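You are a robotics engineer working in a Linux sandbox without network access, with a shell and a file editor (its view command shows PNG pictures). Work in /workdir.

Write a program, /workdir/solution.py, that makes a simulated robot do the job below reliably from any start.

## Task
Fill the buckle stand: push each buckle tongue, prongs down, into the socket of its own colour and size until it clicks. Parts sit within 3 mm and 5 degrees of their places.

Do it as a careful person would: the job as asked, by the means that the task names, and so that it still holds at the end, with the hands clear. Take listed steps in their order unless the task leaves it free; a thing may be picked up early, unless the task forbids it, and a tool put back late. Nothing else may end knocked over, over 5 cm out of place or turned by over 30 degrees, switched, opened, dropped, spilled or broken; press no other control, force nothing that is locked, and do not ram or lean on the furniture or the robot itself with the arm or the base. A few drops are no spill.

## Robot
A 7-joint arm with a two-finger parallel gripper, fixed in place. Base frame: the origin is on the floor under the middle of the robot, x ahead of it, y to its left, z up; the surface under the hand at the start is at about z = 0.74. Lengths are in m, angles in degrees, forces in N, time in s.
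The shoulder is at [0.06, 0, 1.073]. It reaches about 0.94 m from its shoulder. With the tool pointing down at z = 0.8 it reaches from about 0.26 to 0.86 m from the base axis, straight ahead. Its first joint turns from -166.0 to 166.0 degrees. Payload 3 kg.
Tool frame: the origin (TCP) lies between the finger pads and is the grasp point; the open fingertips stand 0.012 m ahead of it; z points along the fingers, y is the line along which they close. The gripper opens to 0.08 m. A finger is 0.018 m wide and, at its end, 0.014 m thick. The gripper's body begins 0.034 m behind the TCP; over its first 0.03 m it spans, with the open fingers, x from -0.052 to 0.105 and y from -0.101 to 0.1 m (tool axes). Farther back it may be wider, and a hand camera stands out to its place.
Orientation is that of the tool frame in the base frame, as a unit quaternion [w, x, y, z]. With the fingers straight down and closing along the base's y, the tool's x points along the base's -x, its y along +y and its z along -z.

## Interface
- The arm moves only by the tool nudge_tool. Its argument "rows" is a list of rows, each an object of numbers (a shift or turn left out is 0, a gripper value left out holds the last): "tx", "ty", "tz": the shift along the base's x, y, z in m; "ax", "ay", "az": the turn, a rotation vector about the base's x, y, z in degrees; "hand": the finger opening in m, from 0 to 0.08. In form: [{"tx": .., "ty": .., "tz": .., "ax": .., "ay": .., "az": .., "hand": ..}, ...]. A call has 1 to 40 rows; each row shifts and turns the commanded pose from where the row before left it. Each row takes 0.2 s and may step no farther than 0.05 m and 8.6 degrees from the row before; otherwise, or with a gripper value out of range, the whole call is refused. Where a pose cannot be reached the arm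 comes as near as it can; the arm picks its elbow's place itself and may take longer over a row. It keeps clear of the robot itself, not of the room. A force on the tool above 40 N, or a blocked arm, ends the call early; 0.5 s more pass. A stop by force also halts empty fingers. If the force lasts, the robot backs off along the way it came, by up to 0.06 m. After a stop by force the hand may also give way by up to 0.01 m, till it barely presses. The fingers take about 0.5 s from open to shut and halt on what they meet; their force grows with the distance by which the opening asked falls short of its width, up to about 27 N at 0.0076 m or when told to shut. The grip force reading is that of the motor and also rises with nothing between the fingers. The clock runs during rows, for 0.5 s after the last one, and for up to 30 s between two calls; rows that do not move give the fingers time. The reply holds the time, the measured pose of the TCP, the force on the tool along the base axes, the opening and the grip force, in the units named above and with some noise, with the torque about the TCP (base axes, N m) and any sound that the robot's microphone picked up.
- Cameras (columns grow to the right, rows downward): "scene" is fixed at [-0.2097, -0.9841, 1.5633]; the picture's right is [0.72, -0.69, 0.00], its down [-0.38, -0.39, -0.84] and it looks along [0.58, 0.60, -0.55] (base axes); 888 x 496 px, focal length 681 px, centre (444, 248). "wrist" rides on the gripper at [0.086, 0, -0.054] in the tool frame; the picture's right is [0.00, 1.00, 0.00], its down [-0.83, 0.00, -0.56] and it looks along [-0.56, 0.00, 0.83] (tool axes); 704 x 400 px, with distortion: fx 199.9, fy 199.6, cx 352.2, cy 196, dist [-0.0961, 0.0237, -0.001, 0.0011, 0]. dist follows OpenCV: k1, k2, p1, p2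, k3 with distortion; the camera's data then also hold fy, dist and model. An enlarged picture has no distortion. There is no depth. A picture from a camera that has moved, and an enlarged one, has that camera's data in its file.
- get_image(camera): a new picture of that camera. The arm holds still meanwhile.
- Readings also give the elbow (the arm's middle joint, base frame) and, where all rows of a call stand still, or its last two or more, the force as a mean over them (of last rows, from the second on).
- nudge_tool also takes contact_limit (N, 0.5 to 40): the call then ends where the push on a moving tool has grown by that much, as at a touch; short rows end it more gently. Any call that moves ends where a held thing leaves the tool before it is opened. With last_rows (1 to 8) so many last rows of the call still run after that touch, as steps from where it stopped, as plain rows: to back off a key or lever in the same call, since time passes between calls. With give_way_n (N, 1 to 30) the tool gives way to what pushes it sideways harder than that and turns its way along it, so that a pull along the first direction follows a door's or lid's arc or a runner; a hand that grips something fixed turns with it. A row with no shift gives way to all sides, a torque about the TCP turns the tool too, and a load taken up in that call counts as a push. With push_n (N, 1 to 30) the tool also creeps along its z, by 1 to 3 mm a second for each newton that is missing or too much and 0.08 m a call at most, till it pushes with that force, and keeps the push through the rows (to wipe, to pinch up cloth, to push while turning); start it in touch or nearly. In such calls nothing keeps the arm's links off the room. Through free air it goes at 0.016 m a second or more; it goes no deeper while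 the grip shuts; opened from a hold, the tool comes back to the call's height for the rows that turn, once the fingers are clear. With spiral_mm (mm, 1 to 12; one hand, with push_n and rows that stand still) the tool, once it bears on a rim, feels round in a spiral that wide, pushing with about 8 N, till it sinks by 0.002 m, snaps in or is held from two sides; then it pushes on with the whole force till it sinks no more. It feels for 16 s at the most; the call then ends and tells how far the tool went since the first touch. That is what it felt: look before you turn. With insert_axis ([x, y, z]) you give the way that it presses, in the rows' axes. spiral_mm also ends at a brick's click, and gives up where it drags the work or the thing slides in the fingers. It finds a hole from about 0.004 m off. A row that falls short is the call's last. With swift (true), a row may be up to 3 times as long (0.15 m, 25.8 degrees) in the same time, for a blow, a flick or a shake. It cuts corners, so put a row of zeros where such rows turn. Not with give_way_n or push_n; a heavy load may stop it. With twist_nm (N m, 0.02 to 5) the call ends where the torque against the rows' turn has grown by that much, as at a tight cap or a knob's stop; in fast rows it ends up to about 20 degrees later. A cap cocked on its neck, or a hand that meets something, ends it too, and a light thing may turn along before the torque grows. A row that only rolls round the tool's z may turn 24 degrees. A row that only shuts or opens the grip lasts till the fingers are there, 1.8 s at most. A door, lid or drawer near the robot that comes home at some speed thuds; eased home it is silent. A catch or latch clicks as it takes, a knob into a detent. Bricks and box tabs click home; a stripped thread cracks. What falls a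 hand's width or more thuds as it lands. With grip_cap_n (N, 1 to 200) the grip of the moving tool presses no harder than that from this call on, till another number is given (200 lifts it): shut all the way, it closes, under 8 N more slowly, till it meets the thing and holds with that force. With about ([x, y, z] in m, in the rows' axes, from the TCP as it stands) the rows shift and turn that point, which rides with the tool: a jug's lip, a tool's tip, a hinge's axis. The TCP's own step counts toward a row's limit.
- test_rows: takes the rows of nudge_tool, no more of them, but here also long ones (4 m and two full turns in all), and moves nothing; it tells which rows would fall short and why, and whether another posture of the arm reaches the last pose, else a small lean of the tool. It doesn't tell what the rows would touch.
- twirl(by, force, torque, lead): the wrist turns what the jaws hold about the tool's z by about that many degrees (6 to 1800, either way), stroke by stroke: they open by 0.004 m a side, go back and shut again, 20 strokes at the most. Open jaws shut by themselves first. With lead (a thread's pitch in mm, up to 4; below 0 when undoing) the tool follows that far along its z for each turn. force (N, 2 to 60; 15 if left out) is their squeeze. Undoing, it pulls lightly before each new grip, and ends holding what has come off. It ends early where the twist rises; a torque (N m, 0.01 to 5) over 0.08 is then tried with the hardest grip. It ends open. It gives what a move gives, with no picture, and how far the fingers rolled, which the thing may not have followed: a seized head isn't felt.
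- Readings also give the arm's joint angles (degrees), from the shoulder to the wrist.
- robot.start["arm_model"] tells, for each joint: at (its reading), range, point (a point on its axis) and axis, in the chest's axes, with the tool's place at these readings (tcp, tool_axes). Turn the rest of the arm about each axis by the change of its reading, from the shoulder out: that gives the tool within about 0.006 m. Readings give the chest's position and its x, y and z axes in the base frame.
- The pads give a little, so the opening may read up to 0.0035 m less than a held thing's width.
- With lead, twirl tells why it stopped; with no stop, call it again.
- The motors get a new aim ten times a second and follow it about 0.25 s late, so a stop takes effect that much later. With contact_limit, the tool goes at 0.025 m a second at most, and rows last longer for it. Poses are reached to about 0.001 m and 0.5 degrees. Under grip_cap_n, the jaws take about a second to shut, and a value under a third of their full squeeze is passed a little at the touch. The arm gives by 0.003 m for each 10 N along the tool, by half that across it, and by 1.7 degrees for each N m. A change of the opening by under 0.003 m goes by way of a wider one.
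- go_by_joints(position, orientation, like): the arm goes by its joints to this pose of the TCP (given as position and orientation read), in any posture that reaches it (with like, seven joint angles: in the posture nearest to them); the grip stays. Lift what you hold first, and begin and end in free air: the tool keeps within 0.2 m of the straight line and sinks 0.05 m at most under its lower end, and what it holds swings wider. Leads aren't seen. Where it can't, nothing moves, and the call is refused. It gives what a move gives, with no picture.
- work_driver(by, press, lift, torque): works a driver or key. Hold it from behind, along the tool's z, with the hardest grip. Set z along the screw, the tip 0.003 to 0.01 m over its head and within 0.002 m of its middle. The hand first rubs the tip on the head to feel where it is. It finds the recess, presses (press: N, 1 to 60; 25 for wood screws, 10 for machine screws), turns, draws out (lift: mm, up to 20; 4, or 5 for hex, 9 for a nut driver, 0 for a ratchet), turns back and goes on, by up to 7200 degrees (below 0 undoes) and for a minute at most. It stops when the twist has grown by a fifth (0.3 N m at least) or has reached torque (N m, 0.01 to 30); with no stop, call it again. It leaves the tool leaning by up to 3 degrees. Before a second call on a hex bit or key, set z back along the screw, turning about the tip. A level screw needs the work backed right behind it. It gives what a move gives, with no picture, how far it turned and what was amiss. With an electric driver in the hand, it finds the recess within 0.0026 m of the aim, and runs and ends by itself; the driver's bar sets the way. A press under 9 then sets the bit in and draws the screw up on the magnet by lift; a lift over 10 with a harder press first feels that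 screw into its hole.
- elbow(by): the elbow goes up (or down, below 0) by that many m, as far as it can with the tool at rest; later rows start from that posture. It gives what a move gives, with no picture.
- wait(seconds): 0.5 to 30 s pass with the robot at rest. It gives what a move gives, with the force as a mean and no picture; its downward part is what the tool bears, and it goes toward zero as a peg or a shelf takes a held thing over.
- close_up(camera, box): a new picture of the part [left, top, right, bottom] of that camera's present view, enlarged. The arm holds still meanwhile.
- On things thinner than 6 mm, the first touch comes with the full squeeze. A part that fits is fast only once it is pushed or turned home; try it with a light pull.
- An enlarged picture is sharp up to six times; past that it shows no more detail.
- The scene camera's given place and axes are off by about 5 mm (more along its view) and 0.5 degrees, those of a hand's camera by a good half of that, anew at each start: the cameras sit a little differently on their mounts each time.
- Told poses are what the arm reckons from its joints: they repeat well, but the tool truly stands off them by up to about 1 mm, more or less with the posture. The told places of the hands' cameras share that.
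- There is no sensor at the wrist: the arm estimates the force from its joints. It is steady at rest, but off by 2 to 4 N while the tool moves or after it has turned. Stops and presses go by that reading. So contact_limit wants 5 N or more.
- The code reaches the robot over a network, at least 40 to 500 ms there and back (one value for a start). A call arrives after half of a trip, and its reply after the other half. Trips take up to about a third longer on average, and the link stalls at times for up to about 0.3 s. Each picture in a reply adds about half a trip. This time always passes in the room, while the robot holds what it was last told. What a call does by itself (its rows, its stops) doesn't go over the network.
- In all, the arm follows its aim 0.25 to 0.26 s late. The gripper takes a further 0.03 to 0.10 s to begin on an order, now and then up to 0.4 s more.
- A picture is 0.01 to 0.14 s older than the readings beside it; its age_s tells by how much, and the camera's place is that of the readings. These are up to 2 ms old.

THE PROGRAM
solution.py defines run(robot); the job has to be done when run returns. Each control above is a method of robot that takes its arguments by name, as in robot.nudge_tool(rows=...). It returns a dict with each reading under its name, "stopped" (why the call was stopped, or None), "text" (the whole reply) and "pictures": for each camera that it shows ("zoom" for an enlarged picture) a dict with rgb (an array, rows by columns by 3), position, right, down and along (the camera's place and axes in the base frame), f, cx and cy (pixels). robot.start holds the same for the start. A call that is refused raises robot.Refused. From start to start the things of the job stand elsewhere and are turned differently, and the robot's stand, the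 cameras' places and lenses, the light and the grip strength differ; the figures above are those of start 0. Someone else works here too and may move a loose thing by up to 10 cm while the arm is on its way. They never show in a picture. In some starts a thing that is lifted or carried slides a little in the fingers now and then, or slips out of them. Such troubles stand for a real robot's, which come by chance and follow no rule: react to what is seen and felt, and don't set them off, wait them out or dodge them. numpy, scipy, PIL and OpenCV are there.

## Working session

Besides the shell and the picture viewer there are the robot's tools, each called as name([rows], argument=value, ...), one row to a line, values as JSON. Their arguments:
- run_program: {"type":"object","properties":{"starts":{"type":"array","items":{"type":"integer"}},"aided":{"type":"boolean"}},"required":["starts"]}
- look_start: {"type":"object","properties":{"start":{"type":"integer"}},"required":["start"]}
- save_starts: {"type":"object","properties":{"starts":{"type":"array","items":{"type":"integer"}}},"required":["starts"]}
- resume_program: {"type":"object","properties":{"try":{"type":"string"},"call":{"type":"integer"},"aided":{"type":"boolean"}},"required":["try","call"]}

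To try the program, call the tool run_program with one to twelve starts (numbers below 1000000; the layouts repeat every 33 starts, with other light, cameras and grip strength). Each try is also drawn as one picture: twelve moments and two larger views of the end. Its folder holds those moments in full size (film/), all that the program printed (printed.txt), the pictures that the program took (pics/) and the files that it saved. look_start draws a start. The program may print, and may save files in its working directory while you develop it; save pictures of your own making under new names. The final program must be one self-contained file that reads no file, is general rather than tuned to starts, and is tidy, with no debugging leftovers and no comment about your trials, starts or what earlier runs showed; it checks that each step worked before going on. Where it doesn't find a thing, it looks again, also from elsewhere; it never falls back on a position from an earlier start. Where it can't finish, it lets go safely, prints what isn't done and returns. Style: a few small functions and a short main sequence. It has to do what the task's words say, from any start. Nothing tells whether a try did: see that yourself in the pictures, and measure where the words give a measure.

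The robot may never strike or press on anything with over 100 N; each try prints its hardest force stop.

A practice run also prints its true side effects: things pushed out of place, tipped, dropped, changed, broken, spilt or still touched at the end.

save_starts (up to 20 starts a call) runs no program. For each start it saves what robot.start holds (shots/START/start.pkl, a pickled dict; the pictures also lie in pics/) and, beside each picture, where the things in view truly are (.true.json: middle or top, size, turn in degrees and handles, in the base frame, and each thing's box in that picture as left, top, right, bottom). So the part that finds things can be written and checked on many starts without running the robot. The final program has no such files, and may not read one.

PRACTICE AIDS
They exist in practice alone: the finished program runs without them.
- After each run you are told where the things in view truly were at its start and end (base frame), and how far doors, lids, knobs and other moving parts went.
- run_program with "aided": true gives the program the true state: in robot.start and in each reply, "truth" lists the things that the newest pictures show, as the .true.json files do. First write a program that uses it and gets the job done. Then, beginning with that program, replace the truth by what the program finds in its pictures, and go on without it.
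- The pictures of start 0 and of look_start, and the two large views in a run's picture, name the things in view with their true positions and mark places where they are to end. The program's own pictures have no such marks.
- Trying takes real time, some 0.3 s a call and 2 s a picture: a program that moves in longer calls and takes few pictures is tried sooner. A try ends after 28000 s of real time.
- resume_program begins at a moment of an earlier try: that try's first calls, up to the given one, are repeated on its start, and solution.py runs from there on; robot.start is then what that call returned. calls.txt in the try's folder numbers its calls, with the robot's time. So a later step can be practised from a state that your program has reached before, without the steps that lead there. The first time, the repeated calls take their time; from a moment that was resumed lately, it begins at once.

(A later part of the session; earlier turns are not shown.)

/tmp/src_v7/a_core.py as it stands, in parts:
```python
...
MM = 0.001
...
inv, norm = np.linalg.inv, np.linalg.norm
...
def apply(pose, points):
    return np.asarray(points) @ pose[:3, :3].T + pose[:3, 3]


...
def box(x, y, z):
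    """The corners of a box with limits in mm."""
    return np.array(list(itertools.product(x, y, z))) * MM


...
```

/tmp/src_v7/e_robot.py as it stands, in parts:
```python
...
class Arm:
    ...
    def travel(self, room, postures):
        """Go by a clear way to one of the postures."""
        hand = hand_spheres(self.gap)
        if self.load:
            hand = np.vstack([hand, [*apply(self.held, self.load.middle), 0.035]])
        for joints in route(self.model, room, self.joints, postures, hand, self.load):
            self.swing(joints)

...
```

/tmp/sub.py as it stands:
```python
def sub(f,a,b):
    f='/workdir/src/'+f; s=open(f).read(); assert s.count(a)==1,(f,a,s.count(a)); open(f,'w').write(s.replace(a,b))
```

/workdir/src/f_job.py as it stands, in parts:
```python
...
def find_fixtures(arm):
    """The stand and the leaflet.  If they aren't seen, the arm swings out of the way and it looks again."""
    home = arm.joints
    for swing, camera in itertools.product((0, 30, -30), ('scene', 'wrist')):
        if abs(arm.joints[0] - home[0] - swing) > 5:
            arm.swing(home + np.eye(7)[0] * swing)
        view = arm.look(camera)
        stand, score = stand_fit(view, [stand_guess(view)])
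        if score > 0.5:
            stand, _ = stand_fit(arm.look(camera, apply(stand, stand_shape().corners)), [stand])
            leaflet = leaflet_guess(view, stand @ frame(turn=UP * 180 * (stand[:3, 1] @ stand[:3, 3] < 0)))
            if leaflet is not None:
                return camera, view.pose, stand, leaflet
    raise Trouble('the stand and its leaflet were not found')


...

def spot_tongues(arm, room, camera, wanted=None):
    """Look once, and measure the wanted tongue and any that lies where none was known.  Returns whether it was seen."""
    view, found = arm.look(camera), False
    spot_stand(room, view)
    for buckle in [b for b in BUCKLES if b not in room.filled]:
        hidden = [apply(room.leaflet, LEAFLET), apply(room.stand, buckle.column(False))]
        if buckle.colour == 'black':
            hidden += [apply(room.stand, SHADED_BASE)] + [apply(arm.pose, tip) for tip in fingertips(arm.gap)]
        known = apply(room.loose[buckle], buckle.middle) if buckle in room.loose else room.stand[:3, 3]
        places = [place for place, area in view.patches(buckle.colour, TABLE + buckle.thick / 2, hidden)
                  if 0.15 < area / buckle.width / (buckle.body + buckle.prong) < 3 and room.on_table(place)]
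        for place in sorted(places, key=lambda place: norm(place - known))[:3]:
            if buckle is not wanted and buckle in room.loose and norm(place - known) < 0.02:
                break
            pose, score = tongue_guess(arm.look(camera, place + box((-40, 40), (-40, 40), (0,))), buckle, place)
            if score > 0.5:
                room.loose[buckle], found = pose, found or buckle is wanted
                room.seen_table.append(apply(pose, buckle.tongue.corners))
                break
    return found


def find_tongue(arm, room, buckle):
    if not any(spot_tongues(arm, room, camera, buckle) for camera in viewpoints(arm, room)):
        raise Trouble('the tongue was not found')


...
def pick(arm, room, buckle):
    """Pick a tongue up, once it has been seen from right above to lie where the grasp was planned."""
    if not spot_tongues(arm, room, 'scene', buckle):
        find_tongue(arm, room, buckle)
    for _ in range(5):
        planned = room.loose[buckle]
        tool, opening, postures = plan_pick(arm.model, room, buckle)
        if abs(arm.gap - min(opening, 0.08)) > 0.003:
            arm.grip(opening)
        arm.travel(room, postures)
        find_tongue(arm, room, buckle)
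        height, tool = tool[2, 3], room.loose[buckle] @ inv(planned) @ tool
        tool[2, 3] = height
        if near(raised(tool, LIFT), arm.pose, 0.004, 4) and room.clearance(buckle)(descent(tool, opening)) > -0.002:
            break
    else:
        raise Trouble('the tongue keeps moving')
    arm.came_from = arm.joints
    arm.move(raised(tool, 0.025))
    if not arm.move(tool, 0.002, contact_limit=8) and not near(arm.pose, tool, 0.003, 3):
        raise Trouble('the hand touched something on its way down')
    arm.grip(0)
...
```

```bash
cd /workdir && cat src/c_arm.py src/d_plan.py src/e_robot.py
```

```text
# ---------------------------------------------------------------- the arm

MAST = (-0.15, 0.16)  # where the robot's own camera mast stands
FOREARM = np.array([(0, 10, 60), (0, 75, 58), (70, 80, 42), (140, 60, 45), (210, 15, 62), (290, 0, 65)]) * MM


def hand_spheres(gap):
    """Spheres (x, y, z, radius) in tool axes that cover the fingers, the hand and its camera."""
    finger = min(gap, 0.08) / 2 / MM
    spheres = [(93, 0, -64, 20), (55, 0, -80, 12), (0, 0, -130, 46), (0, 0, -180, 55), (0, 0, -220, 52)]
    for side in (-1, 1):
        spheres += [(0, side * (finger + 7), 1, 10), (0, side * (finger + 17), -22, 12), (-45, side * 11, -53, 9),
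                    (0, side * 76, -112, 27), (0, side * 89, -47, 13)]
        spheres += [(0, side * min(y, 102 - r), z, r) for y in (12, 36, 58, 79) for z, r in ((-56, 23), (-82, 27))]
    return np.array(spheres) * MM


def fingertips(gap):
    """The corners, in tool axes, of boxes around the two dark fingertips."""
    return [box((-12, 12), (side * (gap / 2 / MM - 2), side * (gap / 2 / MM + 17)), (-14, 14)) for side in (-1, 1)]


class Kinematics:
    """Forward and inverse kinematics from the robot's own arm model, for rows of joint angles in degrees."""

    def __init__(self, start):
        model, chest = start['arm_model'], pose_from(start['chest position'], start['chest axes'])
        self.at, (self.low, self.high) = np.array(model['at']), np.transpose(model['range']) + [[6], [-6]]
        self.low[2:4], self.high[2:4] = (-80, 36), (80, 158)  # the elbow up and bent, the hand off the body
        self.high[[0, 5]] = 120, 130  # the elbow off the mast, the hand off the forearm
        self.points, self.axes = apply(chest, model['point']), np.array(model['axis']) @ chest[:3, :3].T
        self.axes /= norm(self.axes, axis=1)[:, None]
        self.tool = chest @ pose_from(model['tcp'], model['tool_axes'])

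    def forward(self, joints):
        """The tool's poses, and a point and the axis of each joint."""
        vectors = (self.axes * (joints - self.at)[..., None]).reshape(-1, 3)
        links = np.tile(np.eye(4), (len(joints), 7, 1, 1))
        links[..., :3, :3] = Rotation.from_rotvec(vectors, degrees=True).as_matrix().reshape(-1, 7, 3, 3)
        links[..., :3, 3:] = (np.eye(3) - links[..., :3, :3]) @ self.points[..., None]
        for index in range(1, 7):
            links[:, index] = links[:, index - 1] @ links[:, index]
        points, axes = ((links[..., :3, :3] @ v[..., None])[..., 0] for v in (self.points, self.axes))
        return links[:, 6] @ self.tool, points + links[..., :3, 3], axes

    def spheres(self, joints, hand):
        """For each posture, spheres (x, y, z, radius) that cover the hand and the forearm."""
        return np.array([np.vstack([placed(pose, hand), [*points[3], 0.11],
                                    np.c_[points[5] + FOREARM[:, :2] @ [-axes[4], axes[5]], FOREARM[:, 2]]])
                         for pose, points, axes in zip(*self.forward(joints))])

    def strain(self, joints):
        """For each joint, a measure that grows toward its limits."""
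        return np.exp((joints - self.high) / 15) + np.exp((self.low - joints) / 15)

    def solve(self, goals, joints, stiffness=0.3, easing=0):
        """Postures near the given ones for these poses, and which are reached.  Stiffness 0: their places only."""
        for count in range(easing + 15):
            poses, points, axes = self.forward(joints)
            turns = Rotation.from_matrix(goals[..., :3, :3] @ poses[:, :3, :3].mT).as_rotvec()
            error = np.c_[goals[..., :3, 3] - poses[:, :3, 3], stiffness * turns][..., None]
            slopes = np.dstack([np.cross(axes, poses[:, None, :3, 3] - points), stiffness * axes]).mT
            ease = (self.strain(joints - 1) - self.strain(joints + 1))[..., None] * 2 * (count < easing)
            for _ in range(2):
                damped = slopes @ slopes.mT + 3e-4 * np.eye(6)
                step = np.degrees(ease + slopes.mT @ np.linalg.solve(damped, error - slopes @ ease))[..., 0]
                slopes = slopes * ~(((joints <= self.low) & (step < 0)) | ((joints >= self.high) & (step > 0)))[:, None]
            step *= 20 / np.abs(step).max(1, keepdims=True).clip(20)
            joints = (joints + step).clip(self.low, self.high)
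        return joints, norm(error[..., 0], axis=1) < MM

    def postures(self, *goals):
        """The different postures at the last of these poses from which the arm can pass through them all."""
        heading = np.degrees(np.arctan2(*(goals[0][:3, 3] - self.points[0])[1::-1]))
        joints = np.array([(heading, 45, 0, 95, forearm, 20, roll) for forearm in (0, 70, -70, 135, -135)
                           for roll in (70, 0, -90, -170)])
        joints, good = self.solve(goals[0], joints, easing=35)
        for goal in goals[1:]:
            before = joints
            joints, reached = self.solve(goal, joints)
            good &= reached & (np.abs(joints - before).max(1) < 35)
        found = []
        for posture in sorted(joints[good], key=lambda posture: self.strain(posture).sum()):
            if all(np.abs(posture - other).max() > 25 for other in found):
                found.append(posture)
        return found


# ---------------------------------------------------------------- planning

class Room:
    """Where things are, and how far the arm is from them."""

    def __init__(self, stand, leaflet):
        self.stand, self.leaflet, self.loose, self.filled, self.seen_table = stand, leaflet, {}, [], []

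    def fixtures(self):
        columns = [(self.stand, b.column(b in self.filled)) for b in BUCKLES]
        return [(self.leaflet, LEAFLET), (self.stand, BASE)] + columns

    def clearance(self, skip=None, sunk=0):
        """A function that gives the least distance of spheres from the table, the wall and all things but one."""
        solids = self.fixtures() + [(self.leaflet, WALL), (frame(UP * (TABLE - sunk)), TABLE_TOP)]
        solids += [(pose, b.tongue.corners) for b, pose in self.loose.items() if b is not skip]
        around = np.array([d for d in itertools.product((-1, 0, 1), repeat=3) if any(d)] + [(0, -263, 147)])
        normals = np.array([around / norm(around, axis=1)[:, None] @ pose[:3, :3].T for pose, _ in solids])
        extents = np.array([(apply(*solid) @ n.T).max(0) for solid, n in zip(solids, normals)])
        return lambda spheres: ((np.tensordot(spheres[..., :3], normals, (-1, -1)) - extents).max(-1).min(-1)
                                - spheres[..., 3]).min(-1)

    def on_table(self, place):
        x, y, _ = apply(inv(self.leaflet), place)
        return abs(x) < 0.53 and -0.4 < y < 0.22

    def exposure(self, places):
        """How far places lie beyond the known table top, or too near the stand or leaflet to put a thing down."""
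        outlines = [apply(*solid) for solid in self.fixtures()[:2]]
        beyond = [(np.c_[places[:, :2], np.ones(len(places))] @ ConvexHull(outline[:, :2]).equations.T).max(1)
                  for outline in outlines + [np.vstack(outlines + self.seen_table)]]
        return np.max([0.05 - beyond[0], 0.05 - beyond[1], beyond[2] - 0.01], axis=0).clip(0)

    def seat(self, buckle, held):
        """The tongue's pose in its socket, turned so that the hand that holds it is on the robot's side."""
        seat = self.stand @ frame(buckle.mouth)
        outward = (seat @ inv(held))[:2, 2] @ self.leaflet[:2, 1] > 0
        return seat if outward else seat @ frame(turn=UP * 180)


def suits_socket(held):
    """Whether a tongue held like this can go in with the hand leaning, its camera below and its fingers off the rim."""
    lean = np.degrees(np.arctan2(-held[2, 2], -held[0, 2]))
    return abs(held[1, 0]) > 0.99 and 27 < lean < 68 and apply(inv(held), (9 * MM, 0, 12 * MM))[2] > 1.5 * MM


def grasp(buckle, pose, skew, lean, play=PLAYS[0]):
    """The tool pose that grips a resting tongue, and the opening to come with.

    With no skew the fingers close on the sides of its body.  A positive lean lifts the camera.
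    The play tells how many mm away from the tongue each finger comes down.
    """
    across = pose[:3, 0] if abs(pose[2, 0]) < 0.7 else pose[:3, 1]
    centre = apply(pose, UP * (buckle.body / 2 + 2 * MM) if abs(np.cos(np.radians(skew))) > 0.8 else buckle.middle)
    tool = frame(centre, UP * (skew + np.degrees(np.arctan2(across[1], across[0])) + 90)) @ frame(turn=(180, 0, 0))
    points = apply(inv(tool) @ pose, buckle.tongue.points)
    between = points[np.abs(points[:, 0]) < 0.013, 1]
    fingers = between.min() - play[0] * MM, between.max() + play[1] * MM
    tool = tool @ frame((0, np.mean(fingers), 0), (0, lean, 0)) @ frame(UP * -0.008)
    tool = tool @ frame(UP * min(0, apply(inv(tool) @ pose, buckle.tongue.corners)[:, 2].min() + 0.03))  # off the palm
    lowest = apply(tool, box((-9, 9), (0,), (12,)))[:, 2].min()
    return raised(tool, max(0, TABLE + 1.5 * MM - lowest)), np.ptp(fingers)


def descent(tool, opening):
    """The hand's spheres as it comes straight down to a tool pose."""
    return np.vstack([placed(raised(tool, up), hand_spheres(opening)) for up in (0, LIFT / 2, LIFT)])


def approaches(model, clearance, tool, opening):
    """The postures above a tool pose from which the hand can come straight down to it."""
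    if opening > 0.081 or clearance(descent(tool, opening)) < 0:
        return []
    return [joints for joints in model.postures(tool, raised(tool, LIFT))
            if clearance(model.spheres(model.solve(tool, joints[None])[0], hand_spheres(0)[:5])) > 0.006]


def socket_approaches(model, room, buckle, held):
    """The postures before the socket from which the held tongue can be put in."""
    if not suits_socket(held):
        return []
    tool = room.seat(buckle, held) @ inv(held)
    hover = raised(tool, buckle.prong + 0.015)
    ways = (model.postures(tool, hover, frame(tool[:3, 2] * (-back, -back, 0)) @ hover) for back in (0.09, 0.04, 0))
    return next(filter(None, ways), [])


def laying(buckle, held):
    """The tool pose that sets the held tongue down at the origin, as flat as a lean of 50 degrees allows."""
    tools = [FLAT @ frame(turn=UP * flip) @ inv(held) for flip in (0, 180)]
    tool = min(tools, key=lambda tool: tool[2, 2] - 0.3 * tool[2, 0])  # fingers down, camera up
    lean = np.degrees(np.arctan2(tool[2, 0], -tool[2, 2]))
    tongue = tool @ frame(turn=(0, min(0, 50 - lean), 0)) @ held
    return resting(buckle, frame(-tongue[:3, 3]) @ tongue, np.zeros(3)) @ inv(held)


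def plan_lay_down(model, room, buckle, held, opening, leans=(45, 50)):
    """The postures above a place to lay the held tongue, where it can be gripped again with these leans."""
    clearance, roomy = room.clearance(buckle), room.clearance(buckle, sunk=0.1)
    flat, down = resting(buckle, FLAT, np.zeros(3)), laying(buckle, held)
    drop = max(0, TABLE + 0.1 * MM - (descent(down, opening) @ (0, 0, 1, -1)).min())  # if the fingers touch first
    if drop > 0.005:
        return []
    ways = [(raised(down, drop), opening)] + [grasp(buckle, flat, 0, lean) for lean in leans]
    spots = apply(room.leaflet, box(range(-420, 421, 30), range(-280, -99, 20), (0,)))
    spots = [spot for spot in spots[room.exposure(spots) == 0]
             if all(norm(spot - apply(pose, b.middle)) > 0.085 for b, pose in room.loose.items() if b is not buckle)]
    here, heading = room.loose[buckle][:3, 3], turn_between(np.eye(4), room.leaflet)[2]
    spots.sort(key=lambda spot: 0.3 * norm(spot - here) + abs(norm(spot[:2]) - 0.62))
    for spot, turn in itertools.product(spots[:60], (0, 30, -30, 60, -60, 90, -90)):
        there = [(frame((*spot[:2], 0), UP * (heading + turn)) @ tool, gap) for tool, gap in ways]
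        free = all(roomy(descent(*way)) > 0.018 for way in there)
        if free and all(approaches(model, clearance, *way) for way in there):
            return approaches(model, clearance, *there[0])
    return []


def plan_pick(model, room, buckle):
    """The tool pose, opening and postures to pick the tongue up: for its socket, or else to lay it down better."""
    pose, clearance, roomy = room.loose[buckle], room.clearance(buckle), room.clearance(buckle, sunk=0.1)
    ways = []
    for skew, side, lean, play in itertools.product(SKEWS, (0, 180), LEANS, PLAYS):
        tool, opening = grasp(buckle, pose, skew + side, lean, play)
        cost = (SKEWS.index(skew) + 0.1 * LEANS.index(lean) + 3 * min(2, PLAYS.index(play))
                + 1000 * max(0, 0.013 - roomy(descent(tool, opening))))
        ways.append((cost - 6 * suits_socket(inv(tool) @ pose), tool, opening))
    for _, tool, opening in sorted(ways, key=lambda way: way[0]):
        postures, held = approaches(model, clearance, tool, opening), inv(tool) @ pose
        if postures and (socket_approaches(model, room, buckle, held) if suits_socket(held)
                         else plan_lay_down(model, room, buckle, held, opening)):
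            return tool, opening, postures
    raise Trouble('the hand cannot get at the tongue')


def hemmed_in(model, room, buckle):
    """Whether the tongues before this one, once in their sockets, would keep the hand from it."""
    later = copy.copy(room)
    later.filled = BUCKLES[:BUCKLES.index(buckle)]
    later.loose = {b: pose for b, pose in room.loose.items() if b not in later.filled}
    try:
        return buckle in later.loose and not plan_pick(model, later, buckle)
    except Trouble:
        return True


def route(model, room, start, goals, hand, carried=None):
    """The postures on the best clear way from the start to one of the goals.  It is low and over open table."""
    clearance, ways = room.clearance(skip=carried), []
    for goal, up, back in itertools.product(goals, (0, 0.04, 0.08, 0.14, 0.22), (0, 0.05, 0.1, 0.16)):
        ends = model.forward(np.array([start, goal]))[0]
        count = 2 + int(max(np.abs(goal - start).max() / 40, norm((ends[1] - ends[0])[:3, 3]) / 0.15))
        stops = frame(UP * up - room.leaflet[:3, 1] * back) @ np.linspace(*ends, count)
        cost = up + 0.3 * back + np.abs(goal - start).sum() / 1500 + 0.3 * model.strain(goal).sum()
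        ways.append((cost + (10 * room.exposure(stops[:, :3, 3]).mean() if carried else 0), goal, stops, up + back))
    for _, goal, stops, detour in sorted(ways, key=lambda way: way[0]):
        stops[:, :3, :3] = np.eye(3)
        between = model.solve(stops, np.linspace(start, goal, len(stops)), stiffness=0)[0]
        path = np.vstack([start, between if detour else between[1:-1], goal])
        samples = np.vstack([start] + [np.linspace(a, b, 7)[1:] for a, b in zip(path, path[1:])])
        gaps, gone = clearance(model.spheres(samples, hand)), np.arange(len(samples)) * MM - 2 * MM
        if (gaps >= np.minimum(0.02, np.minimum(gaps[0] + gone, gaps[-1] + gone[::-1]))).all():
            return path[1:]
    raise Trouble('there is no clear way')


# ---------------------------------------------------------------- the robot

class Arm:
    """The robot's controls, cameras and latest readings.

    load is the buckle whose tongue is in the hand, held its pose there, came_from the posture above where it lay.
    """

    def __init__(self, robot):
        self.robot, self.model, self.latched = robot, Kinematics(robot.start), False
        self.load = self.held = self.came_from = None
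        self.note(robot.start)
        self.aim, self.offsets = self.pose, {'wrist': np.eye(4), 'scene': np.eye(4)}
        self.mount = inv(self.pose) @ View(robot.start['pictures']['wrist']).pose

    def note(self, reply):
        self.pose = frame(reply['position'])
        self.pose[:3, :3] = Rotation.from_quat(np.roll(reply['orientation'], -1)).as_matrix()
        self.joints, self.gap = np.array(reply['joint angles']), reply['finger_gap']
        self.force = np.array(reply['contact_force'])

    def ask(self, control, **arguments):
        """Use a control, and listen: a buckle snaps as its catch takes and pops as it lets go."""
        try:
            reply = getattr(self.robot, control)(**arguments)
        except self.robot.Refused as reason:
            raise Refusal(f'{control} was refused: {reason}') from None
        sound = reply['text'].partition('heard:')[2]
        self.latched = (self.latched or 'snap' in sound or 'click' in sound) and 'pop' not in sound
        return reply

    def call(self, control, goal, **arguments):
        """Use a control that takes the tool to a goal, and check on the load.  Returns whether it went all the way."""
        reply = self.ask(control, **arguments)
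        self.note(reply)
        short = bool(reply['stopped']) or 'out of reach' in reply['text']
        if short:
            way = (goal - self.aim)[:3, 3] + 1e-9
            on_line = frame(way * ((self.pose - goal)[:3, 3] @ way) / (way @ way)) @ goal
            goal = on_line if near(on_line, self.pose, 0.004, 2) else self.pose
        self.aim = goal
        if self.load and (self.gap < 0.006 or 'left the tool' in (reply['stopped'] or '')):
            self.load = None
            raise Trouble('it has slipped out of the fingers')
        return not short

    def move(self, goal, step=0.03, **limits):
        """Go straight to a tool pose.  Returns whether nothing stopped the move."""
        shift, turn = (goal - self.aim)[:3, 3], turn_between(self.aim, goal)
        count = int(np.clip(np.ceil(max(norm(shift) / step, norm(turn) / 6)), 1, 40))
        row = dict(zip(('tx', 'ty', 'tz', 'ax', 'ay', 'az'), (np.r_[shift, turn] / count).tolist()))
        return self.call('nudge_tool', goal, rows=[row] * count, **limits)

    def grip(self, opening):
        self.load = None
        self.call('nudge_tool', self.aim, rows=[{'hand': min(float(opening), 0.08)}])

    def swing(self, joints, halvings=2):
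        """Go to a posture.  A step that is refused is halved, and at last made as a straight move."""
        goal = self.model.forward(joints[None])[0][0]
        turn = np.roll(Rotation.from_matrix(goal[:3, :3]).as_quat(), 1)
        try:
            there = self.call('go_by_joints', goal, position=goal[:3, 3].tolist(), orientation=turn.tolist(),
                              like=joints.tolist())
        except Refusal:
            if halvings:
                self.swing((self.joints + joints) / 2, halvings - 1)
                return self.swing(joints, halvings - 1)
            there = self.move(goal)
        if not there:
            raise Trouble('the arm was stopped on its way')

    def travel(self, room, postures):
        """Go by a clear way to one of the postures."""
        hand = hand_spheres(self.gap)
        if self.load:
            hand = np.vstack([hand, [*apply(self.held, self.load.middle), 0.035]])
        for joints in route(self.model, room, self.joints, postures, hand, self.load):
            self.swing(joints)

    def look(self, camera, points=None):
        """A view through a camera, enlarged around the points if there are any."""
        lens = self.robot.start['pictures'][camera]
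        size = np.array(lens['rgb'].shape[1::-1])
        corners = np.r_[0, 0, size]
        if points is not None:
            eye = (self.pose @ self.mount if camera == 'wrist' else View(lens).pose) @ self.offsets[camera]
            matrix = np.array([[lens['f'], 0, lens['cx']], [0, lens.get('fy', lens['f']), lens['cy']], [0, 0, 1]])
            pixels = cv2.projectPoints(apply(inv(eye), points), np.zeros(3), np.zeros(3), matrix, lens.get('dist'))[0]
            corners = np.r_[(pixels.min(0)[0] - 12).clip(0, size - 40), (pixels.max(0)[0] + 12).clip(40, size)]
        view = View(self.ask('close_up', camera=camera, box=corners.tolist())['pictures']['zoom'], self.offsets[camera])
        if camera == 'wrist':
            self.pose = view.pose @ inv(self.mount @ self.offsets[camera])
        return view
```

```bash
cd /workdir && cat dev/hook.py; grep -n -i "black" runs/045_start456/log.txt | head -60
```

```text
# ======== development hook
import pickle, sys, time, traceback
np.set_printoptions(precision=4, suppress=True, linewidth=220)
_LOG=open('log.txt','w') if __name__!='offline' else sys.stdout
_print=print
def print(*a):
    _print(*a,file=_LOG,flush=True)
    if sys._getframe(1).f_code.co_name in('reporting','run','_run'): _print(*a)
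SHOTS, TRUTH, NCALL, ROOM, ARM = [], {}, [0], [None], [None]
_call, _look, _fit, _run, _tg, _mh = Arm.call, Arm.look, fit, run, tongue_guess, measure_held
def _who(n=2): 
    f=sys._getframe(n); names=[]
    while f and f.f_code.co_name not in('run','_run','fill','attempt'):
        if f.f_code.co_name[0] not in '<_': names.append(f.f_code.co_name[:6])
        f=f.f_back
    return '/'.join(names[::-1])
def _true_tongue(b,t):
    a=np.radians(t['yaw']+90);u=np.array([np.cos(a),np.sin(a),0]); T=frame(np.array(t['centre'])-u*(b.prong-b.body)/2); T[:3,:3]=np.c_[np.cross(UP,-u),UP,-u]; return T
class _Spy:
    def __init__(s,real): s.real,s.Refused,s.start,s.last=real,real.Refused,real.start,None
    def __getattr__(s,n):
        def f(**k):
            NCALL[0]+=1; s.last=None; r=s.last=getattr(s.real,n)(**k)
            if n=='close_up' and 'heard' in r['text']: print(NCALL[0],'close_up',r['text'][r['text'].index('heard'):][:40])
            for t in r.get('truth') or []:
                key=t['name'].split()[0]; old=TRUTH.get(key); TRUTH[key]=t; a=ARM[0]
                if old and not (a.load and a.load.colour==key) and (norm(np.subtract(old['centre'],t['centre']))>.006 or abs((old['yaw']-t['yaw']+180)%360-180)>6) and not any(b.colour==key for b in (ROOM[0].filled if ROOM[0] else [])): print(f"   {NCALL[0]} MOVED {key} {old['centre']} {old['yaw']} -> {t['centre']} {t['yaw']} tilt {t.get('tilt')}")
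            return r
        return f
def _rel(arm):
    if not arm.load or 'insert' not in _who() or 'travel' in _who(): return ''
    R=ROOM[0]; T=arm.pose@arm.held; b=min(BUCKLES,key=lambda b:norm(apply(R.stand,b.mouth)-T[:3,3])); tip=apply(inv(R.stand)@T,UP*-b.prong)-b.mouth; sg=np.sign(R.stand[:3,1]@R.leaflet[:3,1])
    return f"TIP {(tip*1e3*[1,sg,1]).round(1)} sh {(tip[2]+b.prong)*1e3:.1f} Fy {arm.force@R.stand[:3,1]*sg:.1f}"
def _c(self, control, aim, **a):
    try: return _call(self, control, aim, **a)
    finally:
        r=self.robot.last
        if r is None: print(NCALL[0],'REFUSED',np.round(a.get('like',0)).astype(int))
        else:
            what=(f"{len(a['rows'])}x"+str({k:round(v,4) for k,v in a['rows'][0].items() if abs(v)>(5e-5 if k[0]=='t' else .05) or k=='hand'})+str({k:v for k,v in a.items() if k!='rows'} or '')).replace("'",'').replace(': ','') if 'rows' in a else str(np.round(a.get('like',0)).astype(int))
            extra=[l for l in r['text'].split('\n') if l.split(':')[0] not in('clock','position','orientation','contact_force','torque','finger_gap','grip_force','joint angles','elbow','chest position','chest axes','mean force') and 'joints allow' not in l]
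            print(' '.join(f"{NCALL[0]:3d} t{r['clock']:.0f} {_who()} {what} p{self.pose[:3,3]} e{((self.pose-aim)[:3,3]*1e3).round(1)} F{self.force} g{self.gap} q{self.joints.round().astype(int)}".split()),(r['stopped'] or '')[:110],_rel(self),[e for e in extra if e!=r['stopped']] or '')
def _l(self, camera, points=None):
    v=_look(self, camera, points); v.picture=self.robot.last['pictures']['zoom']; v.shot=dict(tag=f'{NCALL[0]} {camera} {_who()}',pic={**v.picture,'rgb':cv2.imencode('.png',v.picture['rgb'])[1]},offset=self.offsets[camera],fits=[],T=self.pose,held=self.held if self.load else None,gap=self.gap,truth=dict(TRUTH),points=points); SHOTS.append(v.shot); return v
def _name(shape): return next((b.colour for b in BUCKLES if b.tongue is shape),'stand')
def _f(view, shape, pose, free, reach=12):
    P,s=_fit(view, shape, pose, free, reach)
    if 'tongue_guess' not in (sys._getframe(1).f_code.co_qualname):
        view.shot['fits'].append((_name(shape),P,s,pose)); D=inv(pose)@P
        if len(view.shot['fits'])<4 and 'spot_s' not in _who() and (reach<view.pixels(P[:3,3],.0045) or _name(shape)!='stand'): print(f"   {view.shot['tag']} fit {_name(shape)} {s:.2f} moved {(D[:3,3]*1e3).round(1)} {turn_between(np.eye(4),D).round(1)}")
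    return P,s
def _t(view,b,place):
    P,s=_tg(view,b,place); view.shot['fits'].append((b.colour,P,s,place)); t=TRUTH.get(b.colour)
    print(f"   {view.shot['tag']} guess {b.colour} {s:.2f} at {apply(P,b.middle)} up {P[2,:3].round(2)} yaw {np.degrees(np.arctan2(-P[1,2],-P[0,2]))-90:.1f}", f"true {t['centre']} {t['yaw']} {t['tilt']}" if t else '')
    return P,s
def _m(arm):
    _mh(arm); H=arm.held; f=SHOTS[-1]['fits']
    print(f"   held {(H[:3,3]*1e3).round(1)} lean {np.degrees(np.arctan2(-H[2,2],-H[0,2])):.1f} x {H[:3,0].round(3)} tries {len(f)} best {max(x[2] for x in f):.2f}")
Arm.call, Arm.look, fit, tongue_guess, measure_held = _c, _l, _f, _t, _m
_survey=survey
def survey(arm):
    ARM[0]=arm; room=ROOM[0]=_survey(arm); o=arm.offsets
    print('SURVEY wrist',(o['wrist'][:3,3]*1e3).round(1),turn_between(np.eye(4),o['wrist']).round(2),'stand',room.stand[:3,3],turn_between(np.eye(4),room.stand).round(1),'leaflet',room.leaflet[:3,3],'true',TRUTH.get('buckle'),[b.colour for b in room.loose]); pickle.dump((room.stand,room.leaflet,o),open('room.pkl','wb')); return room
_ss=spot_stand
def spot_stand(room,view):
    old=room.stand; r=_ss(room,view); view.shot['fits']=[]
    if room.stand is not old: print(f"   {view.shot['tag']} STAND UPDATE {((room.stand-old)[:3,3]*1e3).round(1)} {turn_between(old,room.stand).round(1)}")
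    elif not r: print(f"   {view.shot['tag']} stand unseen")
    return r
def run(robot):
    try: _run(_Spy(robot))
    except Exception: print(traceback.format_exc())
    finally: pickle.dump(SHOTS,open('shots.pkl','wb'))
15:   17 wrist survey/survey/spot_t guess black 0.21 at [ 0.8202 -0.2039  0.7613] up [0.64 0.74 0.21] yaw -10.9 
16:   18 wrist survey/survey/spot_t guess black 0.70 at [ 0.6201 -0.2583  0.7484] up [-0.  1. -0.] yaw -80.8 
21:SURVEY wrist [-0.8 -1.7 -2.6] [-0.1  -0.08 -0.04] stand [ 0.7695 -0.2303  0.74  ] [ 0.   0.  80.2] leaflet [ 0.8725 -0.2684  0.74  ] true None ['red', 'blue', 'black', 'orange', 'green']
83:   80 scene pick/spot_t guess black 0.23 at [ 0.5981 -0.288   0.7472] up [-0.  1.  0.] yaw 8.0 
84:   81 scene pick/spot_t guess black 0.22 at [ 0.6125 -0.1357  0.7608] up [0.61 0.79 0.  ] yaw 8.1 
85:   82 scene pick/spot_t guess black 0.17 at [ 0.8363 -0.2378  0.7617] up [ 0.12  0.85 -0.52] yaw -261.4 
93:   90 wrist pick/find_t/spot_t guess black 0.20 at [ 0.8411 -0.1202  0.7477] up [-0.  1.  0.] yaw -99.7 
173:   162 wrist pick/find_t/spot_t guess black 0.38 at [ 0.8609 -0.148   0.7763] up [ 0.    0.01 -1.  ] yaw -269.7 
174:   163 wrist pick/find_t/spot_t guess black 0.29 at [ 0.8408 -0.007   0.777 ] up [ 0.  0. -1.] yaw -226.9 
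225:   211 scene pick/spot_t guess black 0.50 at [ 0.6209 -0.2579  0.7471] up [-0.  1.  0.] yaw -80.6 
232:   218 wrist pick/find_t/spot_t guess black 0.41 at [ 0.6204 -0.2581  0.7492] up [-0.  1.  0.] yaw -80.9 
233:   219 wrist pick/find_t/spot_t guess black 0.25 at [ 0.5042 -0.2159  0.7476] up [0. 1. 0.] yaw -269.8 
234:   221 scene pick/find_t/spot_t guess black 0.17 at [ 0.6376 -0.2614  0.7617] up [-0.05  0.82  0.58] yaw -77.4 
235:   222 scene pick/find_t/spot_t guess black 0.18 at [ 0.8334 -0.2015  0.7629] up [ 0.13  0.88 -0.45] yaw -261.1 
240:   228 wrist pick/find_t/spot_t guess black 0.37 at [ 0.6156 -0.2584  0.7476] up [-0.  1. -0.] yaw -80.9 
241:   230 scene pick/find_t/spot_t guess black 0.61 at [ 0.6209 -0.2577  0.7466] up [-0.    1.    0.01] yaw -80.4 
247:   236 wrist pick/find_t/spot_t guess black 0.45 at [ 0.6203 -0.2585  0.749 ] up [-0.  1.  0.] yaw -80.9 
248:   237 wrist pick/find_t/spot_t guess black 0.25 at [ 0.5045 -0.2165  0.7481] up [0. 1. 0.] yaw -269.8 
249:   239 scene pick/find_t/spot_t guess black 0.16 at [ 0.6376 -0.2613  0.7616] up [-0.04  0.82  0.57] yaw -77.8 
250:   240 scene pick/find_t/spot_t guess black 0.17 at [ 0.8326 -0.2148  0.7478] up [-0.  1.  0.] yaw -270.0 
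255:   246 wrist pick/find_t/spot_t guess black 0.37 at [ 0.6154 -0.2584  0.7476] up [-0.  1. -0.] yaw -81.0 
256:   248 scene pick/find_t/spot_t guess black 0.60 at [ 0.6209 -0.2577  0.7465] up [-0.    1.    0.01] yaw -80.4 
262:   254 wrist pick/find_t/spot_t guess black 0.40 at [ 0.6202 -0.2585  0.7489] up [-0.  1.  0.] yaw -80.9 
263:   255 wrist pick/find_t/spot_t guess black 0.25 at [ 0.5041 -0.2169  0.7475] up [0. 1. 0.] yaw -269.8 
264:   257 scene pick/find_t/spot_t guess black 0.17 at [ 0.638  -0.2616  0.7618] up [-0.03  0.84  0.54] yaw -78.5 
265:   258 scene pick/find_t/spot_t guess black 0.17 at [ 0.8326 -0.2149  0.7478] up [-0.  1. -0.] yaw 89.9 
270:   264 wrist pick/find_t/spot_t guess black 0.37 at [ 0.6153 -0.2584  0.7477] up [-0.  1. -0.] yaw -81.0 
271:   266 scene pick/find_t/spot_t guess black 0.60 at [ 0.6208 -0.2578  0.7467] up [-0.    1.    0.01] yaw -80.4 
277:   272 wrist pick/find_t/spot_t guess black 0.41 at [ 0.6203 -0.2582  0.749 ] up [-0.  1.  0.] yaw -80.9 
278:   273 wrist pick/find_t/spot_t guess black 0.27 at [ 0.5045 -0.2174  0.7481] up [0. 1. 0.] yaw -269.8 
279:   275 scene pick/find_t/spot_t guess black 0.16 at [ 0.638  -0.2615  0.7618] up [-0.03  0.84  0.54] yaw -78.6 
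280:   276 scene pick/find_t/spot_t guess black 0.20 at [ 0.8335 -0.1995  0.7632] up [ 0.13  0.88 -0.46] yaw -261.5 
285:   282 wrist pick/find_t/spot_t guess black 0.38 at [ 0.6152 -0.2586  0.7475] up [-0.  1. -0.] yaw -81.0 
286:   284 scene pick/find_t/spot_t guess black 0.59 at [ 0.6209 -0.2577  0.7466] up [-0.    1.    0.01] yaw -80.5 
292:   290 wrist pick/find_t/spot_t guess black 0.42 at [ 0.6204 -0.2585  0.7489] up [-0.  1.  0.] yaw -80.9 
293:   291 wrist pick/find_t/spot_t guess black 0.26 at [ 0.5043 -0.2164  0.7475] up [0. 1. 0.] yaw -269.8 
294:   293 scene pick/find_t/spot_t guess black 0.16 at [ 0.6347 -0.2606  0.762 ] up [0.01 0.75 0.66] yaw -81.3 
295:   294 scene pick/find_t/spot_t guess black 0.19 at [ 0.8334 -0.1996  0.7632] up [ 0.14  0.88 -0.46] yaw -260.8 
300:   300 wrist pick/find_t/spot_t guess black 0.38 at [ 0.6155 -0.2586  0.7476] up [-0.  1. -0.] yaw -81.0 
301:   302 scene pick/find_t/spot_t guess black 0.59 at [ 0.6209 -0.2577  0.7465] up [-0.    1.    0.01] yaw -80.4 
302:The black tongue: the tongue keeps moving
303:   304 scene pick/spot_t guess black 0.59 at [ 0.6209 -0.2577  0.7465] up [-0.    1.    0.01] yaw -80.4 
309:   310 wrist pick/find_t/spot_t guess black 0.41 at [ 0.6204 -0.2586  0.7491] up [-0.  1.  0.] yaw -80.9 
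310:   311 wrist pick/find_t/spot_t guess black 0.25 at [ 0.5045 -0.217   0.7478] up [0. 1. 0.] yaw -269.8 
311:   313 scene pick/find_t/spot_t guess black 0.17 at [ 0.6386 -0.2616  0.7618] up [-0.02  0.85  0.52] yaw -79.2 
312:   314 scene pick/find_t/spot_t guess black 0.17 at [ 0.8325 -0.2128  0.7479] up [-0.  1.  0.] yaw -270.0 
317:   320 wrist pick/find_t/spot_t guess black 0.37 at [ 0.6155 -0.2584  0.7477] up [-0.  1. -0.] yaw -81.0 
318:   322 scene pick/find_t/spot_t guess black 0.59 at [ 0.6209 -0.2577  0.7466] up [-0.    1.    0.01] yaw -80.5 
324:   328 wrist pick/find_t/spot_t guess black 0.41 at [ 0.6203 -0.2582  0.749 ] up [-0.  1.  0.] yaw -80.9 
325:   329 wrist pick/find_t/spot_t guess black 0.26 at [ 0.5042 -0.2163  0.7475] up [0. 1. 0.] yaw -269.8 
326:   331 scene pick/find_t/spot_t guess black 0.16 at [ 0.6348 -0.2607  0.762 ] up [0.   0.75 0.67] yaw -80.7 
327:   332 scene pick/find_t/spot_t guess black 0.17 at [ 0.833  -0.2141  0.7472] up [-0.  1. -0.] yaw -270.0 
332:   338 wrist pick/find_t/spot_t guess black 0.37 at [ 0.6156 -0.2582  0.7476] up [-0.  1. -0.] yaw -80.9 
333:   340 scene pick/find_t/spot_t guess black 0.59 at [ 0.6209 -0.2577  0.7465] up [-0.    1.    0.01] yaw -80.4 
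339:   346 wrist pick/find_t/spot_t guess black 0.42 at [ 0.6204 -0.2586  0.7489] up [-0.  1.  0.] yaw -80.9 
340:   347 wrist pick/find_t/spot_t guess black 0.26 at [ 0.5044 -0.2174  0.7476] up [0. 1. 0.] yaw -269.8 
341:   349 scene pick/find_t/spot_t guess black 0.17 at [ 0.6379 -0.2613  0.7616] up [-0.04  0.83  0.56] yaw -77.7 
342:   350 scene pick/find_t/spot_t guess black 0.19 at [ 0.8334 -0.1997  0.7632] up [ 0.13  0.88 -0.46] yaw -260.9 
347:   356 wrist pick/find_t/spot_t guess black 0.38 at [ 0.6154 -0.2586  0.7475] up [-0.  1. -0.] yaw -81.0 
348:   358 scene pick/find_t/spot_t guess black 0.59 at [ 0.6209 -0.2577  0.7465] up [-0.    1.    0.01] yaw -80.4 
```

```bash
cd /workdir && cat /tmp/sub.py && cat dev/build.sh && python - <<'EOF'
exec(open('/tmp/sub.py').read())
sub('f_job.py', '''def spot_tongues(arm, room, camera, wanted=None):
    """Look once, and measure the wanted tongue and any that lies where none was known.  Returns whether it was seen."""
''', '''def spot_tongues(arm, room, camera, wanted=None):
    """Look once, and measure the wanted tongue and any that lies where none was known.  Returns whether it was seen.

    A faint match, as of a tongue in shadow, counts only if it agrees with the last measurement.
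    """
''')
sub('f_job.py', '''            if score > 0.5:
                room.loose[buckle], found = pose, found or buckle is wanted
''', '''            if score > (0.3 if room.has(buckle, pose) else 0.5):
                room.loose[buckle], found = pose, found or buckle is wanted
''')
sub('d_plan.py', '''    def fixtures(self):
''', '''    def has(self, buckle, pose):
        """Whether the tongue is known to lie with its ends where this pose puts them."""
        ends = box((0,), (0,), (-30, 30))
        return buckle in self.loose and norm(apply(pose - self.loose[buckle], ends), axis=1).max() < 4 * MM

    def fixtures(self):
''')
sub('f_job.py', '''    """Pick a tongue up, once it has been seen from right above to lie where the grasp was planned."""
    if not spot_tongues(arm, room, 'scene', buckle):
        find_tongue(arm, room, buckle)
    for _ in range(5):
''', '''    """Pick a tongue up, once a second look has shown it to lie where the grasp was planned."""
    if not spot_tongues(arm, room, 'scene', buckle):
        find_tongue(arm, room, buckle)
    unmoved = False
    for _ in range(5):
''')
sub('f_job.py', '''        arm.travel(room, postures)
        find_tongue(arm, room, buckle)
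        height''', '''        arm.travel(room, postures)
        if not spot_tongues(arm, room, 'wrist', buckle) and not unmoved:
            find_tongue(arm, room, buckle)
            unmoved = room.has(buckle, planned)
        height''')
EOF
bash dev/build.sh && awk 'length>120' src/*.py
```

```text
def sub(f,a,b):
    f='/workdir/src/'+f; s=open(f).read(); assert s.count(a)==1,(f,a,s.count(a)); open(f,'w').write(s.replace(a,b))
cd /workdir; cat src/[a-z]_*.py > solution.py; [ "$1" = final ] || cat dev/hook.py >> solution.py; python -m py_compile solution.py && rm -rf __pycache__; wc -l solution.py
1165 solution.py
```

run_program(starts=[456,522,555,588,501,510])

```text
start 456: the program ran to its end; ended at 384 s after 245 calls; force stops 0; side effects: none; picture: runs/046_start456/film.png
truly, at the start (base frame, m): buckle stand middle [0.768, -0.23, 0.781], turned 80.0 degrees; orange buckle tongue middle [0.687, -0.539, 0.746], turned -42.0 degrees; green buckle tongue middle [0.746, 0.024, 0.746], turned -74.0 degrees; red buckle tongue middle [0.667, -0.453, 0.747], turned -129.0 degrees; blue buckle tongue middle [0.851, 0.008, 0.747], turned -48.0 degrees; black buckle tongue middle [0.619, -0.258, 0.748], turned -81.0 degrees
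truly, at the end (base frame, m): buckle stand middle [0.768, -0.23, 0.781], turned 80.0 degrees; orange buckle tongue middle [0.745, -0.361, 0.805], turned 79.0 degrees; green buckle tongue middle [0.754, -0.309, 0.807], turned 80.0 degrees; red buckle tongue middle [0.764, -0.252, 0.81], turned 80.0 degrees; blue buckle tongue middle [0.776, -0.187, 0.812], turned 80.0 degrees; black buckle tongue middle [0.788, -0.115, 0.817], turned 81.0 degrees; leaflet middle [0.965, -0.269, 0.873], turned -90.0 degrees
All five tongues are home.

start 522: the program ran to its end; ended at 362 s after 268 calls; force stops 0; side effects: none; picture: runs/046_start522/film.png
truly, at the start (base frame, m): buckle stand middle [0.768, -0.23, 0.781], turned 80.0 degrees; orange buckle tongue middle [0.687, -0.54, 0.746], turned -42.0 degrees; green buckle tongue middle [0.746, 0.024, 0.746], turned -74.0 degrees; red buckle tongue middle [0.666, -0.453, 0.747], turned -129.0 degrees; blue buckle tongue middle [0.851, 0.008, 0.747], turned -48.0 degrees; black buckle tongue middle [0.618, -0.258, 0.748], turned -81.0 degrees
truly, at the end (base frame, m): buckle stand middle [0.768, -0.23, 0.781], turned 80.0 degrees; orange buckle tongue middle [0.745, -0.361, 0.805], turned 80.0 degrees; green buckle tongue middle [0.754, -0.309, 0.807], turned 80.0 degrees; red buckle tongue middle [0.764, -0.252, 0.81], turned 80.0 degrees; blue buckle tongue middle [0.775, -0.188, 0.812], turned 80.0 degrees; black buckle tongue middle [0.788, -0.115, 0.817], turned 81.0 degrees; leaflet middle [0.965, -0.27, 0.873], turned -90.0 degrees
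All five tongues are home.

start 555: the program ran to its end; ended at 343 s after 254 calls; force stops 0; side effects: none; picture: runs/046_start555/film.png
truly, at the start (base frame, m): buckle stand middle [0.768, -0.23, 0.781], turned 80.0 degrees; orange buckle tongue middle [0.687, -0.539, 0.746], turned -42.0 degrees; green buckle tongue middle [0.746, 0.024, 0.746], turned -74.0 degrees; red buckle tongue middle [0.667, -0.453, 0.747], turned -129.0 degrees; blue buckle tongue middle [0.851, 0.008, 0.747], turned -48.0 degrees; black buckle tongue middle [0.619, -0.258, 0.748], turned -81.0 degrees
truly, at the end (base frame, m): buckle stand middle [0.768, -0.23, 0.781], turned 80.0 degrees; orange buckle tongue middle [0.745, -0.361, 0.805], turned 80.0 degrees; green buckle tongue middle [0.754, -0.309, 0.807], turned 80.0 degrees; red buckle tongue middle [0.764, -0.251, 0.81], turned 80.0 degrees; blue buckle tongue middle [0.775, -0.187, 0.812], turned 80.0 degrees; black buckle tongue middle [0.788, -0.115, 0.817], turned 81.0 degrees; leaflet middle [0.965, -0.269, 0.873], turned -90.0 degrees
All five tongues are home.

start 588: the program ran to its end; ended at 332 s after 240 calls; force stops 0; side effects: none; picture: runs/046_start588/film.png
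truly, at the start (base frame, m): buckle stand middle [0.768, -0.23, 0.781], turned 80.0 degrees; orange buckle tongue middle [0.687, -0.54, 0.746], turned -42.0 degrees; green buckle tongue middle [0.746, 0.024, 0.746], turned -74.0 degrees; red buckle tongue middle [0.666, -0.453, 0.747], turned -129.0 degrees; blue buckle tongue middle [0.851, 0.008, 0.747], turned -48.0 degrees; black buckle tongue middle [0.618, -0.258, 0.748], turned -81.0 degrees
truly, at the end (base frame, m): buckle stand middle [0.768, -0.23, 0.781], turned 80.0 degrees; orange buckle tongue middle [0.745, -0.361, 0.805], turned 80.0 degrees; green buckle tongue middle [0.754, -0.309, 0.807], turned 80.0 degrees; red buckle tongue middle [0.764, -0.252, 0.81], turned 80.0 degrees; blue buckle tongue middle [0.775, -0.188, 0.812], turned 80.0 degrees; black buckle tongue middle [0.788, -0.115, 0.817], turned 81.0 degrees; leaflet middle [0.965, -0.27, 0.873], turned -90.0 degrees
All five tongues are home.

start 501: the program ran to its end; ended at 343 s after 218 calls; force stops 0; side effects: none; picture: runs/046_start501/film.png
truly, at the start (base frame, m): buckle stand middle [0.698, 0.26, 0.781], turned -38.0 degrees; orange buckle tongue middle [0.798, 0.069, 0.746], turned -22.0 degrees; green buckle tongue middle [0.393, 0.332, 0.746], turned -37.0 degrees; red buckle tongue middle [0.946, 0.048, 0.747], turned -51.0 degrees; blue buckle tongue middle [0.518, 0.445, 0.747], turned -27.0 degrees; black buckle tongue middle [0.64, 0.073, 0.748], turned -64.0 degrees
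truly, at the end (base frame, m): buckle stand middle [0.698, 0.26, 0.781], turned -38.0 degrees; orange buckle tongue middle [0.593, 0.342, 0.805], turned 142.0 degrees; green buckle tongue middle [0.634, 0.309, 0.807], turned 142.0 degrees; red buckle tongue middle [0.68, 0.273, 0.81], turned 142.0 degrees; blue buckle tongue middle [0.731, 0.233, 0.812], turned 142.0 degrees; black buckle tongue middle [0.79, 0.187, 0.817], turned 142.0 degrees; leaflet middle [0.833, 0.382, 0.873], turned -46.0 degrees
All five tongues are home.

start 510: the program ran to its end; ended at 311 s after 214 calls; force stops 0; side effects: none; picture: runs/046_start510/film.png
truly, at the start (base frame, m): buckle stand middle [0.626, 0.197, 0.781], turned -51.0 degrees; orange buckle tongue middle [0.719, -0.032, 0.746], turned -47.0 degrees; green buckle tongue middle [0.259, 0.434, 0.746], turned -93.0 degrees; red buckle tongue middle [0.604, 0.032, 0.747], turned -97.0 degrees; blue buckle tongue middle [0.381, 0.518, 0.747], turned -37.0 degrees; black buckle tongue middle [0.417, 0.249, 0.748], turned -57.0 degrees; leaflet middle [0.724, 0.352, 0.873], turned -44.0 degrees
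truly, at the end (base frame, m): buckle stand middle [0.626, 0.197, 0.781], turned -51.0 degrees; orange buckle tongue middle [0.543, 0.3, 0.805], turned 129.0 degrees; green buckle tongue middle [0.576, 0.259, 0.807], turned 129.0 degrees; red buckle tongue middle [0.612, 0.214, 0.81], turned 129.0 degrees; blue buckle tongue middle [0.653, 0.163, 0.812], turned 129.0 degrees; black buckle tongue middle [0.7, 0.106, 0.817], turned 129.0 degrees; leaflet middle [0.724, 0.352, 0.873], turned -44.0 degrees
All five tongues are home.
```

```bash
cd /workdir && bash dev/build.sh final && cp solution.py /tmp/solution_v8.py && rm -rf /tmp/src_v8 && cp -r src /tmp/src_v8 && grep -n "open(\|pickle\|truth" solution.py; python -m pyflakes solution.py 2>&1 | head
```

```text
1090 solution.py
python3.13: No module named pyflakes
```

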